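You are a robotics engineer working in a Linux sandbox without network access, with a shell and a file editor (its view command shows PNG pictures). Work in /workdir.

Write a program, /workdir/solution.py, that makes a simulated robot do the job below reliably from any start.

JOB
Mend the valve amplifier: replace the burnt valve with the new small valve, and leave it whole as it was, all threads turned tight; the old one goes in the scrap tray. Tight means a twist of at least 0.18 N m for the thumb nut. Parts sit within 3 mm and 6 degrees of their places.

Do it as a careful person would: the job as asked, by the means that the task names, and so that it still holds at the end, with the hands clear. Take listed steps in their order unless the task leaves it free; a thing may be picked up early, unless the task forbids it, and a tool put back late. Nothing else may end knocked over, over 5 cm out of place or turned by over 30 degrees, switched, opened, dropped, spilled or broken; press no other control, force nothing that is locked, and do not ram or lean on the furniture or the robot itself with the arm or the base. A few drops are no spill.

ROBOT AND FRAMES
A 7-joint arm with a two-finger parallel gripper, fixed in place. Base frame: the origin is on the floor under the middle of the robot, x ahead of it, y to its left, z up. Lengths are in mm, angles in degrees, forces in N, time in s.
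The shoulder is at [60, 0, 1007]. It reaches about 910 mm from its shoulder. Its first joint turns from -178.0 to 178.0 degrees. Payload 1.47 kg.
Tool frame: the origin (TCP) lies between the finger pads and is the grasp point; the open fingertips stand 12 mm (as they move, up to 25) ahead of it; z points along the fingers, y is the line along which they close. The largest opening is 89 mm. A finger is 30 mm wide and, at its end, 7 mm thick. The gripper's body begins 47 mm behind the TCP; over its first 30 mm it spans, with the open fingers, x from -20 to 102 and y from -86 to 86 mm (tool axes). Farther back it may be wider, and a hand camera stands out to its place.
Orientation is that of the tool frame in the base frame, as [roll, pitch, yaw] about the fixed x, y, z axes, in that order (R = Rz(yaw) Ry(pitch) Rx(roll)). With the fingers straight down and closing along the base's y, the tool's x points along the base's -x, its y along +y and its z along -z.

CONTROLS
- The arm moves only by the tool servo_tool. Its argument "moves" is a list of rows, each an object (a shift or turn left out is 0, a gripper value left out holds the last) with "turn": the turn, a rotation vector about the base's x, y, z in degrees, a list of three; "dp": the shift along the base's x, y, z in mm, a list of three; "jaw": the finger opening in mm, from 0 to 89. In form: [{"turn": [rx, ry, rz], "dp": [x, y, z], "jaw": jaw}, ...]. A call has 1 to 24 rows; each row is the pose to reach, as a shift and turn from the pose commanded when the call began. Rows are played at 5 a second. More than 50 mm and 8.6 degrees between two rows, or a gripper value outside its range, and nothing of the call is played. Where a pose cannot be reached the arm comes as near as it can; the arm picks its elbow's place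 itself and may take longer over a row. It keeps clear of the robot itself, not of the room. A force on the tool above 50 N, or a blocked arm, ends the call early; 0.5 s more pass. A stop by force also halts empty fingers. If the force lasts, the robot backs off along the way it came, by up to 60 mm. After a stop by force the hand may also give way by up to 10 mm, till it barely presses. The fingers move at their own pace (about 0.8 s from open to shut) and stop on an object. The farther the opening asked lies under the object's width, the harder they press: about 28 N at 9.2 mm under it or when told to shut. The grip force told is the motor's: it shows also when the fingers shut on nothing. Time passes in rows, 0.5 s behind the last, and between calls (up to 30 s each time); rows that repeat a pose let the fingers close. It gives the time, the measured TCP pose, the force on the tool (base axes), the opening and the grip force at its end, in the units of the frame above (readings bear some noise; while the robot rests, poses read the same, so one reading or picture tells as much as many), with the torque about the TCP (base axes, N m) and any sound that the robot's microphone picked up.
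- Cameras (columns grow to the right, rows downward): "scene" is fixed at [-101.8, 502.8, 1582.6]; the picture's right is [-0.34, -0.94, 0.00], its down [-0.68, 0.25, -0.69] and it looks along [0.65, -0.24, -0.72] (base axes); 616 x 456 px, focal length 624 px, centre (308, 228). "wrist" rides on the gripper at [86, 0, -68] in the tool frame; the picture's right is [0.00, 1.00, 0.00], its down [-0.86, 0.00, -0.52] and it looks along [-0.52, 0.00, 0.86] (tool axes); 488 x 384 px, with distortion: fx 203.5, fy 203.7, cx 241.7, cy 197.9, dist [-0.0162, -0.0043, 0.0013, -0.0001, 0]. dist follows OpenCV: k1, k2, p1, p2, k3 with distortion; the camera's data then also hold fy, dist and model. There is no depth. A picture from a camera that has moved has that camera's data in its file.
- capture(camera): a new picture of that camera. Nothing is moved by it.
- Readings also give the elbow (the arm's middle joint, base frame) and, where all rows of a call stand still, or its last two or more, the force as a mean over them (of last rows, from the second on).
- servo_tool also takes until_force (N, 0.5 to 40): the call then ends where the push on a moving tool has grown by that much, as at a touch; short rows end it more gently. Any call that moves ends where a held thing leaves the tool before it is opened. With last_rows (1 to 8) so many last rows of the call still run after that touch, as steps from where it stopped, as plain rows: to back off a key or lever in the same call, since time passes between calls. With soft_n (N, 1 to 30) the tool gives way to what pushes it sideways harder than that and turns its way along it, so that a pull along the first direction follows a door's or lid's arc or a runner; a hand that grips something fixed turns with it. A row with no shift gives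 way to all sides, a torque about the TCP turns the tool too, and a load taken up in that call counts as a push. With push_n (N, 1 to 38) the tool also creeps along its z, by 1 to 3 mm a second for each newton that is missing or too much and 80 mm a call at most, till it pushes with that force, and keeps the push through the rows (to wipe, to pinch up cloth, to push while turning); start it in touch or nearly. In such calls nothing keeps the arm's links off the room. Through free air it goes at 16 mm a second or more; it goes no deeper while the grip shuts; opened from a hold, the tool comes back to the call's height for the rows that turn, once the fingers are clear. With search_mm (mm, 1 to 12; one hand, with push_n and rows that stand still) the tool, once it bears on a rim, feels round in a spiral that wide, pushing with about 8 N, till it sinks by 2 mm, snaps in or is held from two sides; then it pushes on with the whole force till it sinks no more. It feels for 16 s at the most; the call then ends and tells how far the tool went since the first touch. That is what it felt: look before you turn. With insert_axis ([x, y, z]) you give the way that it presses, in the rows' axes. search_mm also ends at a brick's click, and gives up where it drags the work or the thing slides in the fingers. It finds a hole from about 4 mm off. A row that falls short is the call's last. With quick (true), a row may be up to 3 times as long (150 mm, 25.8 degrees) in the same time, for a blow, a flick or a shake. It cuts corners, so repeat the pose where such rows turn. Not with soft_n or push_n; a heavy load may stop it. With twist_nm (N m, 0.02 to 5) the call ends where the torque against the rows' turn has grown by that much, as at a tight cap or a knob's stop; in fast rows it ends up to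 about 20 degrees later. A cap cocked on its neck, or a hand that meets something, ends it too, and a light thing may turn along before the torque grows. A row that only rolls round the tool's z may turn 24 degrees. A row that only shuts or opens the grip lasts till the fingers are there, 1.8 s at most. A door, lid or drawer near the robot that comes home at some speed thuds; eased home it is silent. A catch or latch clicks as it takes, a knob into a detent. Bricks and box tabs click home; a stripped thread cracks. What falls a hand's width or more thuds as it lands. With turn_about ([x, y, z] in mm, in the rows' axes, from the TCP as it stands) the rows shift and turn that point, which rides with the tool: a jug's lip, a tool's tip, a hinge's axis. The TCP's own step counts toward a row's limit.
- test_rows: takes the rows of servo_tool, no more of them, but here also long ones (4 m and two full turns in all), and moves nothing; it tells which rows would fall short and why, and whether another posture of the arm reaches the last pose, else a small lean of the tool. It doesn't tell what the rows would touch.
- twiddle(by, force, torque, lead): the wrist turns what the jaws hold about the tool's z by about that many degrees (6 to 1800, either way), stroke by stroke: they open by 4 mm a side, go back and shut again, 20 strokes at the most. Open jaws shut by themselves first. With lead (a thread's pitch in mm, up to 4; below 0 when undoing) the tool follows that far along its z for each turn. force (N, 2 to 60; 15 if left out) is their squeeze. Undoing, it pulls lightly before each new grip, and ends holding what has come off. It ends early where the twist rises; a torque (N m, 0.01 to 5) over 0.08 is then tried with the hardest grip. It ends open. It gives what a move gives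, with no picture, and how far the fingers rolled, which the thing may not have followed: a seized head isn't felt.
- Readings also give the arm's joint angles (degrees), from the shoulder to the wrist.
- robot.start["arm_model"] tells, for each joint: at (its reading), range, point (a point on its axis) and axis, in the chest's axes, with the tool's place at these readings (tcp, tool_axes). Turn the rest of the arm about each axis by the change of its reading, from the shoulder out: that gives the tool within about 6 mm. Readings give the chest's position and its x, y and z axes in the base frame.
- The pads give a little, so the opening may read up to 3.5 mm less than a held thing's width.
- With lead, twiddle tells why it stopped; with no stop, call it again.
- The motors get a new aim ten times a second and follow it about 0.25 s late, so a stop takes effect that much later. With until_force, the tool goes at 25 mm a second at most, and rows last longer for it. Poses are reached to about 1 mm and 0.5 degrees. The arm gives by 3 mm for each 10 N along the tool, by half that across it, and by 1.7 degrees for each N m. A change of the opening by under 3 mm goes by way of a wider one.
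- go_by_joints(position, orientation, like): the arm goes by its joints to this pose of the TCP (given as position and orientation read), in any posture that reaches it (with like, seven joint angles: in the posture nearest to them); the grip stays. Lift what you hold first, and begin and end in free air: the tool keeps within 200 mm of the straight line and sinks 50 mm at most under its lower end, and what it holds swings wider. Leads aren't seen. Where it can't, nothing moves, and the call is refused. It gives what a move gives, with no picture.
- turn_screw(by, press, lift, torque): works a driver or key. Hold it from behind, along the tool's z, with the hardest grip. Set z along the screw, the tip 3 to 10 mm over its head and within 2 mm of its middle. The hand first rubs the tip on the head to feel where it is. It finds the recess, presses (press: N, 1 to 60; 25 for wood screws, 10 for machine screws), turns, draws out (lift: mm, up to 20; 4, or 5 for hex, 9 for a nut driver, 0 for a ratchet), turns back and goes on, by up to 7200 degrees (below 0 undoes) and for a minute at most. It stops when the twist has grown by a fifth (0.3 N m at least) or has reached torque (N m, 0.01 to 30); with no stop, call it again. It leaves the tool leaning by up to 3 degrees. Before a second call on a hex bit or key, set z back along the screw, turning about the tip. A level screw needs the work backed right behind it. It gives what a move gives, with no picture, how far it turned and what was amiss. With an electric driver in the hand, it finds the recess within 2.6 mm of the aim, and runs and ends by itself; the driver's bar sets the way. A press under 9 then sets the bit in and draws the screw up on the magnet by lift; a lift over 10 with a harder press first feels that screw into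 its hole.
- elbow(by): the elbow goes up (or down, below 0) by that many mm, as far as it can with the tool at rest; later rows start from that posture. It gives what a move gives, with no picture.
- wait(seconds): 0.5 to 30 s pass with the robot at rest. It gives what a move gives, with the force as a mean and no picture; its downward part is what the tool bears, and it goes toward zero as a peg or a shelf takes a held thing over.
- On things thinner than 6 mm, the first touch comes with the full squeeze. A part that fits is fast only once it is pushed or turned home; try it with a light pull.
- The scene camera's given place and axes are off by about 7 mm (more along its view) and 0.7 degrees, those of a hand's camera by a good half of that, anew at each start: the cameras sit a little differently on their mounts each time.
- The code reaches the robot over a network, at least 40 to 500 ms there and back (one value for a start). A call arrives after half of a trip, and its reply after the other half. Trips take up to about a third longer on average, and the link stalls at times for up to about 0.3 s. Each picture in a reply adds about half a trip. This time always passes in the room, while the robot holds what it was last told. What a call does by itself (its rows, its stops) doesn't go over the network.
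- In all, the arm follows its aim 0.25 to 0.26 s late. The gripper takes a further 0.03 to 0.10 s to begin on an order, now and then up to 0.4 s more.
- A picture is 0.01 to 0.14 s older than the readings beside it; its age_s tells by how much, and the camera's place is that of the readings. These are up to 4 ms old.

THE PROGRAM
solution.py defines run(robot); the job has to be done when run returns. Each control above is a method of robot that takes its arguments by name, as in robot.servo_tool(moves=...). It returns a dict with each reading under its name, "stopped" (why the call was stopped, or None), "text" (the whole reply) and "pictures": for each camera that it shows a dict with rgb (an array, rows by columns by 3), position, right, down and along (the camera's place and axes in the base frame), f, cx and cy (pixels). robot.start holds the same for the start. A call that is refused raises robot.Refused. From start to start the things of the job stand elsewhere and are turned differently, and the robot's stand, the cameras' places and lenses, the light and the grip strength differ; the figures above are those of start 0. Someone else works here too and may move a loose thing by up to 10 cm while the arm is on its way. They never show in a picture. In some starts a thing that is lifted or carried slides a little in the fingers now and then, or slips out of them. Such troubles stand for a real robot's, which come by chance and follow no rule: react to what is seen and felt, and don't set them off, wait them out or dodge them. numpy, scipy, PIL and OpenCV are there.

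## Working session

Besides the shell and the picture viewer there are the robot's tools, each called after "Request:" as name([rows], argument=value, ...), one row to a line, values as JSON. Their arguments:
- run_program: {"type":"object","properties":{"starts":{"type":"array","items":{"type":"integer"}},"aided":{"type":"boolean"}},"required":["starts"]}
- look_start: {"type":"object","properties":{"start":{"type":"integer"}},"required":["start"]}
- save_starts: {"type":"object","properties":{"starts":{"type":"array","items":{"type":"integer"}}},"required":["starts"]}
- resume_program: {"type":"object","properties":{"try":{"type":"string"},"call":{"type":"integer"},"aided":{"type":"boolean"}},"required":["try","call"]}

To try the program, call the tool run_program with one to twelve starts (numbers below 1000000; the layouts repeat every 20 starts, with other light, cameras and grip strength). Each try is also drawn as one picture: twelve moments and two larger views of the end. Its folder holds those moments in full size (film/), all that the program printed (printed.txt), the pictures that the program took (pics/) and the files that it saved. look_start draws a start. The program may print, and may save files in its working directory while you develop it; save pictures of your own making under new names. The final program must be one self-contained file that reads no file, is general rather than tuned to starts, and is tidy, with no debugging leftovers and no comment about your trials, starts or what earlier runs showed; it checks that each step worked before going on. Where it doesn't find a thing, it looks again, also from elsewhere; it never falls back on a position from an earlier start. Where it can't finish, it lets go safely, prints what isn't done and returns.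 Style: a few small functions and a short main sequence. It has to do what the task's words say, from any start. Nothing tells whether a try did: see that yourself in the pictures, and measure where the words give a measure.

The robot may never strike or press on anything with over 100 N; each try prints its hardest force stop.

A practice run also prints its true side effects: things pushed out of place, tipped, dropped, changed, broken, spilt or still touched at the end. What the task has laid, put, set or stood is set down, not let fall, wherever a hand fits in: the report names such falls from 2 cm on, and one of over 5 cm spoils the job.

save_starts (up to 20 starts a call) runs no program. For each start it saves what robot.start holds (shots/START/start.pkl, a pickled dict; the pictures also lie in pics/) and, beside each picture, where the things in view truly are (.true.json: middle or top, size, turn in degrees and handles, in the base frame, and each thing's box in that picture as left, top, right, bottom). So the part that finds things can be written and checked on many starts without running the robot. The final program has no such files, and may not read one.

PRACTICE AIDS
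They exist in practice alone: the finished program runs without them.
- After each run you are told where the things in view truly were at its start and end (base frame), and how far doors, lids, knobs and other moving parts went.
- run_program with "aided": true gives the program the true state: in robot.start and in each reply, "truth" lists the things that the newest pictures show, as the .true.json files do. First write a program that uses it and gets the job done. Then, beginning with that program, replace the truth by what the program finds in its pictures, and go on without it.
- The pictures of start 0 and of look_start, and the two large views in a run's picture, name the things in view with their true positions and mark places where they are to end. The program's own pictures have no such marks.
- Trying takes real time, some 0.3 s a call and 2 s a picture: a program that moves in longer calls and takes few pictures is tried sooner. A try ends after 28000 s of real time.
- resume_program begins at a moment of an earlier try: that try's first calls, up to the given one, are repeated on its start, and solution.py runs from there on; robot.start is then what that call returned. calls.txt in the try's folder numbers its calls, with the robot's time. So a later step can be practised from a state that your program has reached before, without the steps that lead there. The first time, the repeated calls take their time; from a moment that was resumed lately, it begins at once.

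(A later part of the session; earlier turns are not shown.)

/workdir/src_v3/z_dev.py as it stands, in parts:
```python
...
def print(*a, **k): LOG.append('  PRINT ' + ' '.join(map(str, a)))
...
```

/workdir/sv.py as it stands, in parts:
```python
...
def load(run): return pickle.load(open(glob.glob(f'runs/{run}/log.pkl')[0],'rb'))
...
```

View /workdir/sheet.png

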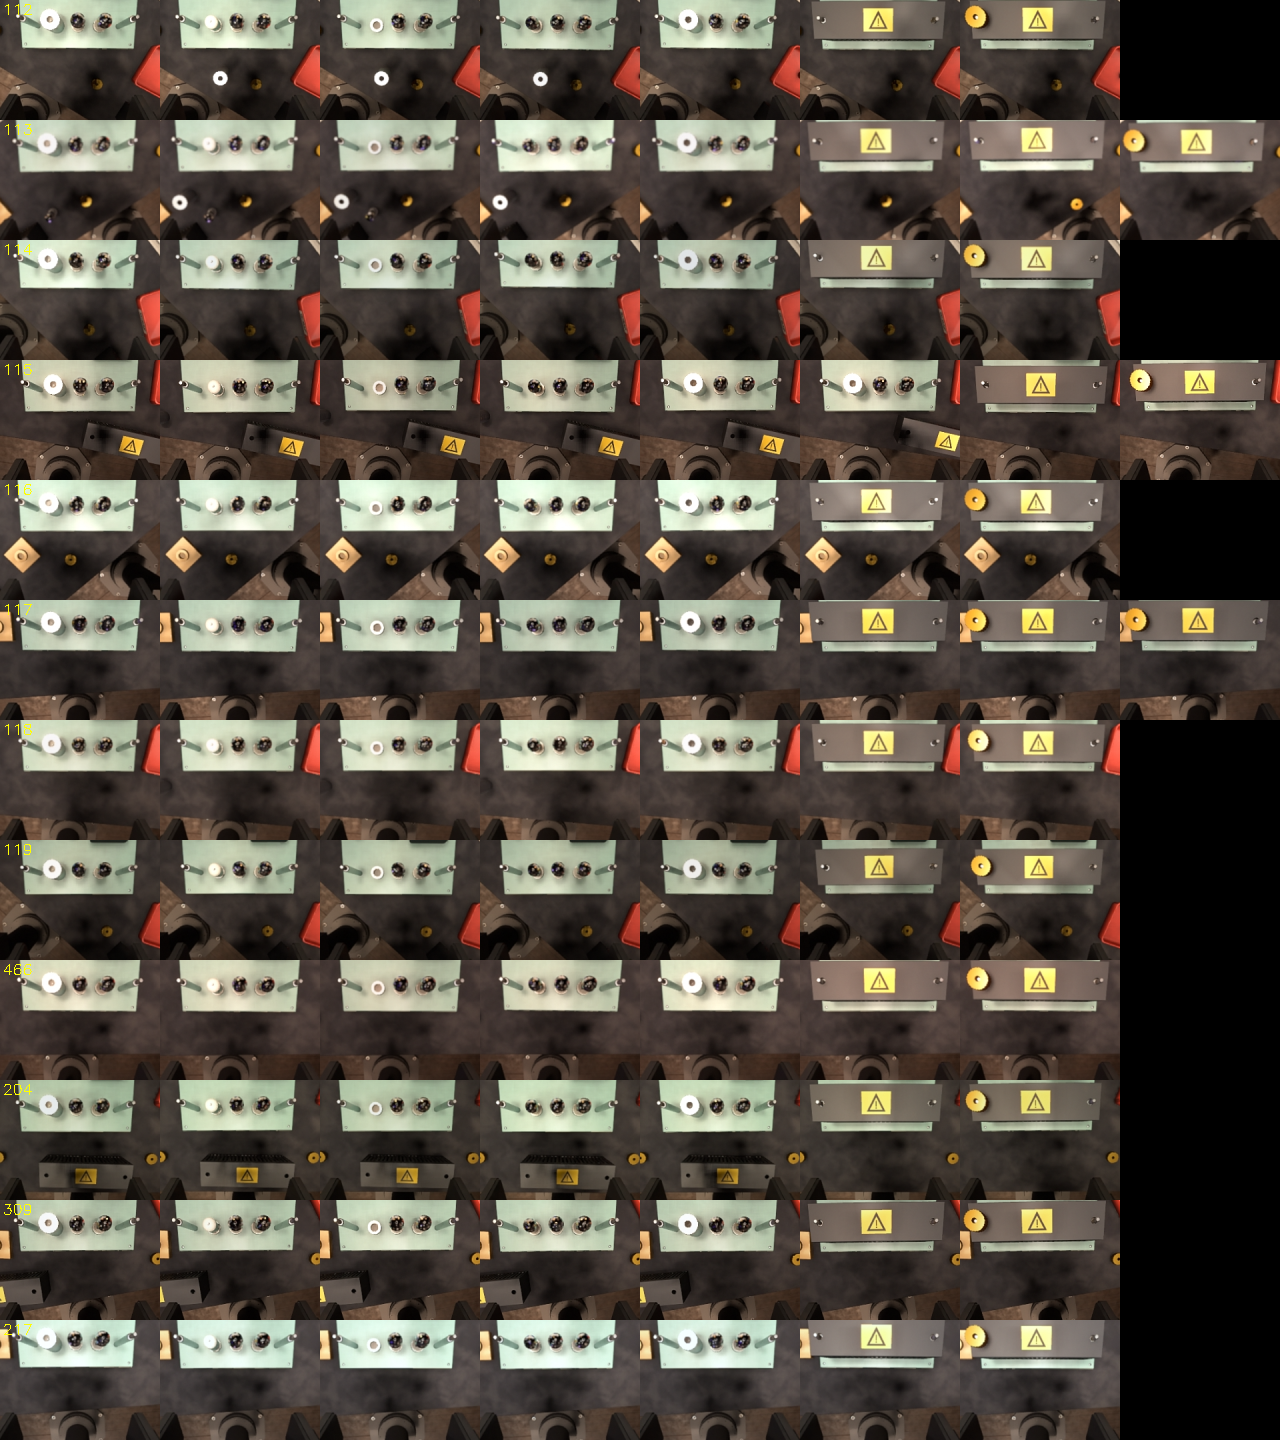

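View /workdir/runs/040_start31466/film.png

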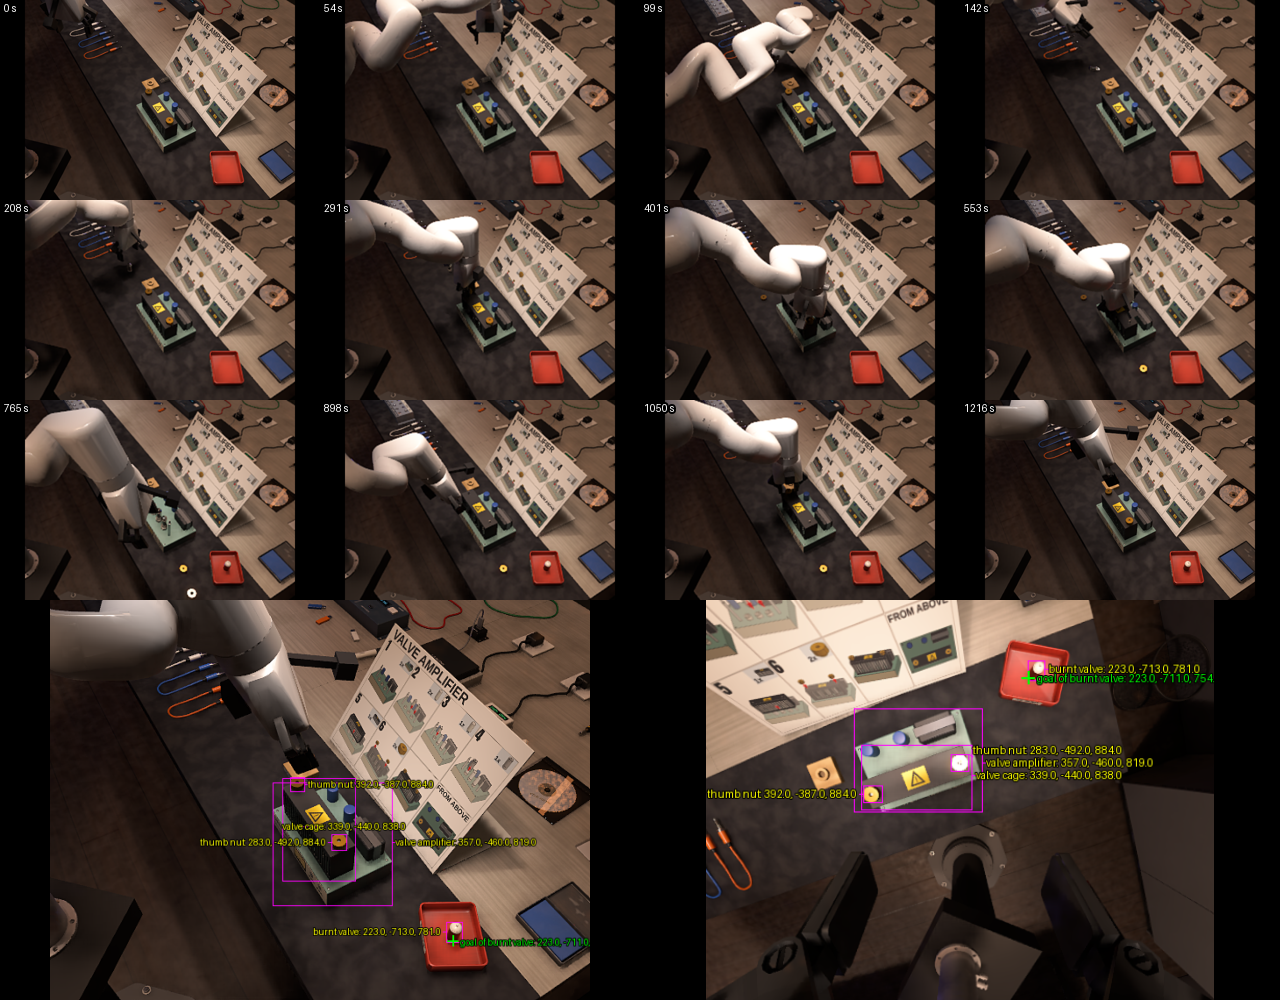

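```bash
cd /workdir && cat > miss.py <<'EOF'
import glob, json, numpy as np, cv2
cases=[('039_start101',371,389),('039_start110',364,380),('040_start115',360,375),('039_start103',491,513),('039_start106',537,561),('040_start113',419,440),('040_start117',481,503),('039_start107',335,359)]
tiles=[]
for d,a,b in cases:
    fs=sorted(glob.glob(f'runs/{d}/pics/*_wrist.json')); n=[int(f.split('/')[-1].split('_')[0]) for f in fs]
    fa=[f for f,k in zip(fs,n) if k>a][0]; fb=[f for f,k in zip(fs,n) if k>b][0]
    pa,pb=(np.array(json.load(open(f))['position']) for f in (fa,fb))
    print(d,fa[-14:],fb[-14:],'camera apart',np.round(np.linalg.norm(pa-pb),1))
    t=np.hstack([cv2.resize(cv2.imread(f[:-5]+'.png'),(305,240),interpolation=cv2.INTER_AREA) for f in (fa,fb)]+[np.full((240,8,3),255,np.uint8)])
    cv2.putText(t,d[9:],(3,16),0,0.6,(0,255,255),2); tiles.append(t)
cv2.imwrite('miss.png',np.vstack([np.hstack(tiles[i:i+2]) for i in range(0,8,2)]))
fs=[f for f in sorted(glob.glob('runs/040_start31466/pics/*_wrist.png')) if 202<int(f.split('/')[-1].split('_')[0])<313]
print([f[-13:-10] for f in fs])
ims=[cv2.resize(cv2.imread(f),(244,192),interpolation=cv2.INTER_AREA) for f in fs]
ims+=[np.zeros_like(ims[0])]*(-len(ims)%5)
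cv2.imwrite('slip.png',np.vstack([np.hstack(ims[i:i+5]) for i in range(0,len(ims),5)]))
EOF
python3 miss.py
```

```text
039_start101 373_wrist.json 391_wrist.json camera apart 3.7
039_start110 366_wrist.json 382_wrist.json camera apart 4.0
040_start115 362_wrist.json 377_wrist.json camera apart 2.4
039_start103 493_wrist.json 515_wrist.json camera apart 2.2
039_start106 540_wrist.json 564_wrist.json camera apart 1.8
040_start113 421_wrist.json 442_wrist.json camera apart 2.9
040_start117 483_wrist.json 505_wrist.json camera apart 0.6
039_start107 337_wrist.json 361_wrist.json camera apart 2.7
['278', '281', '284', '287', '292', '296']
```

View /workdir/miss.png

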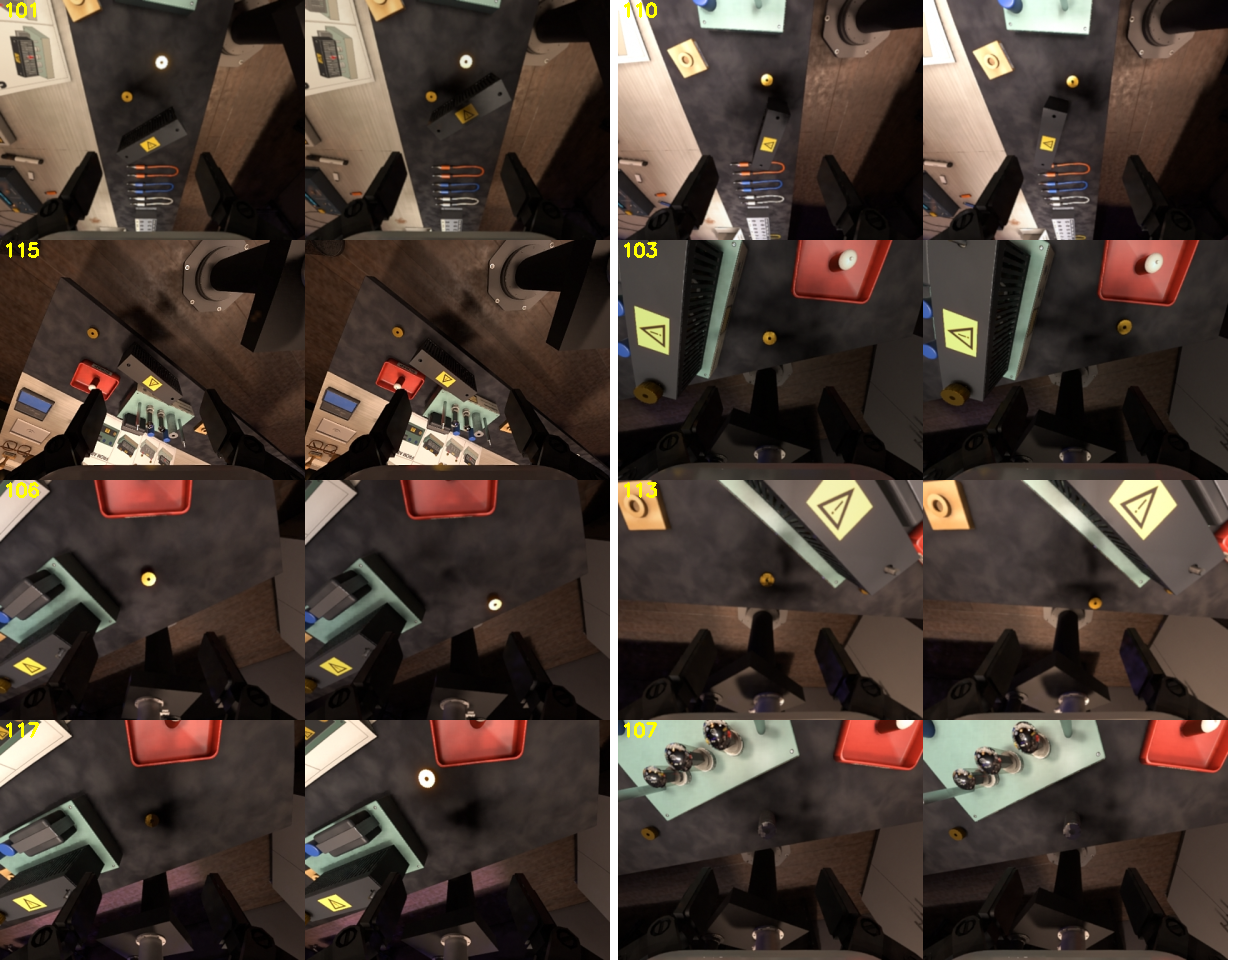

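View /workdir/slip.png

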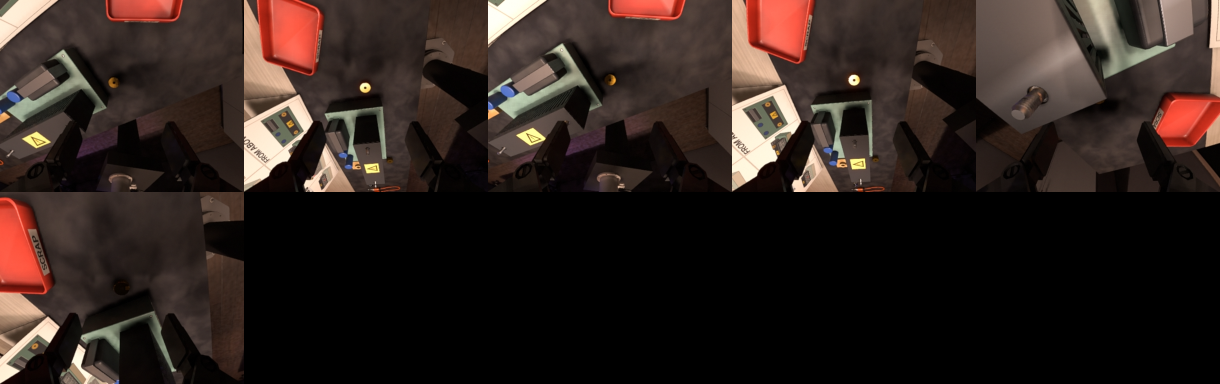

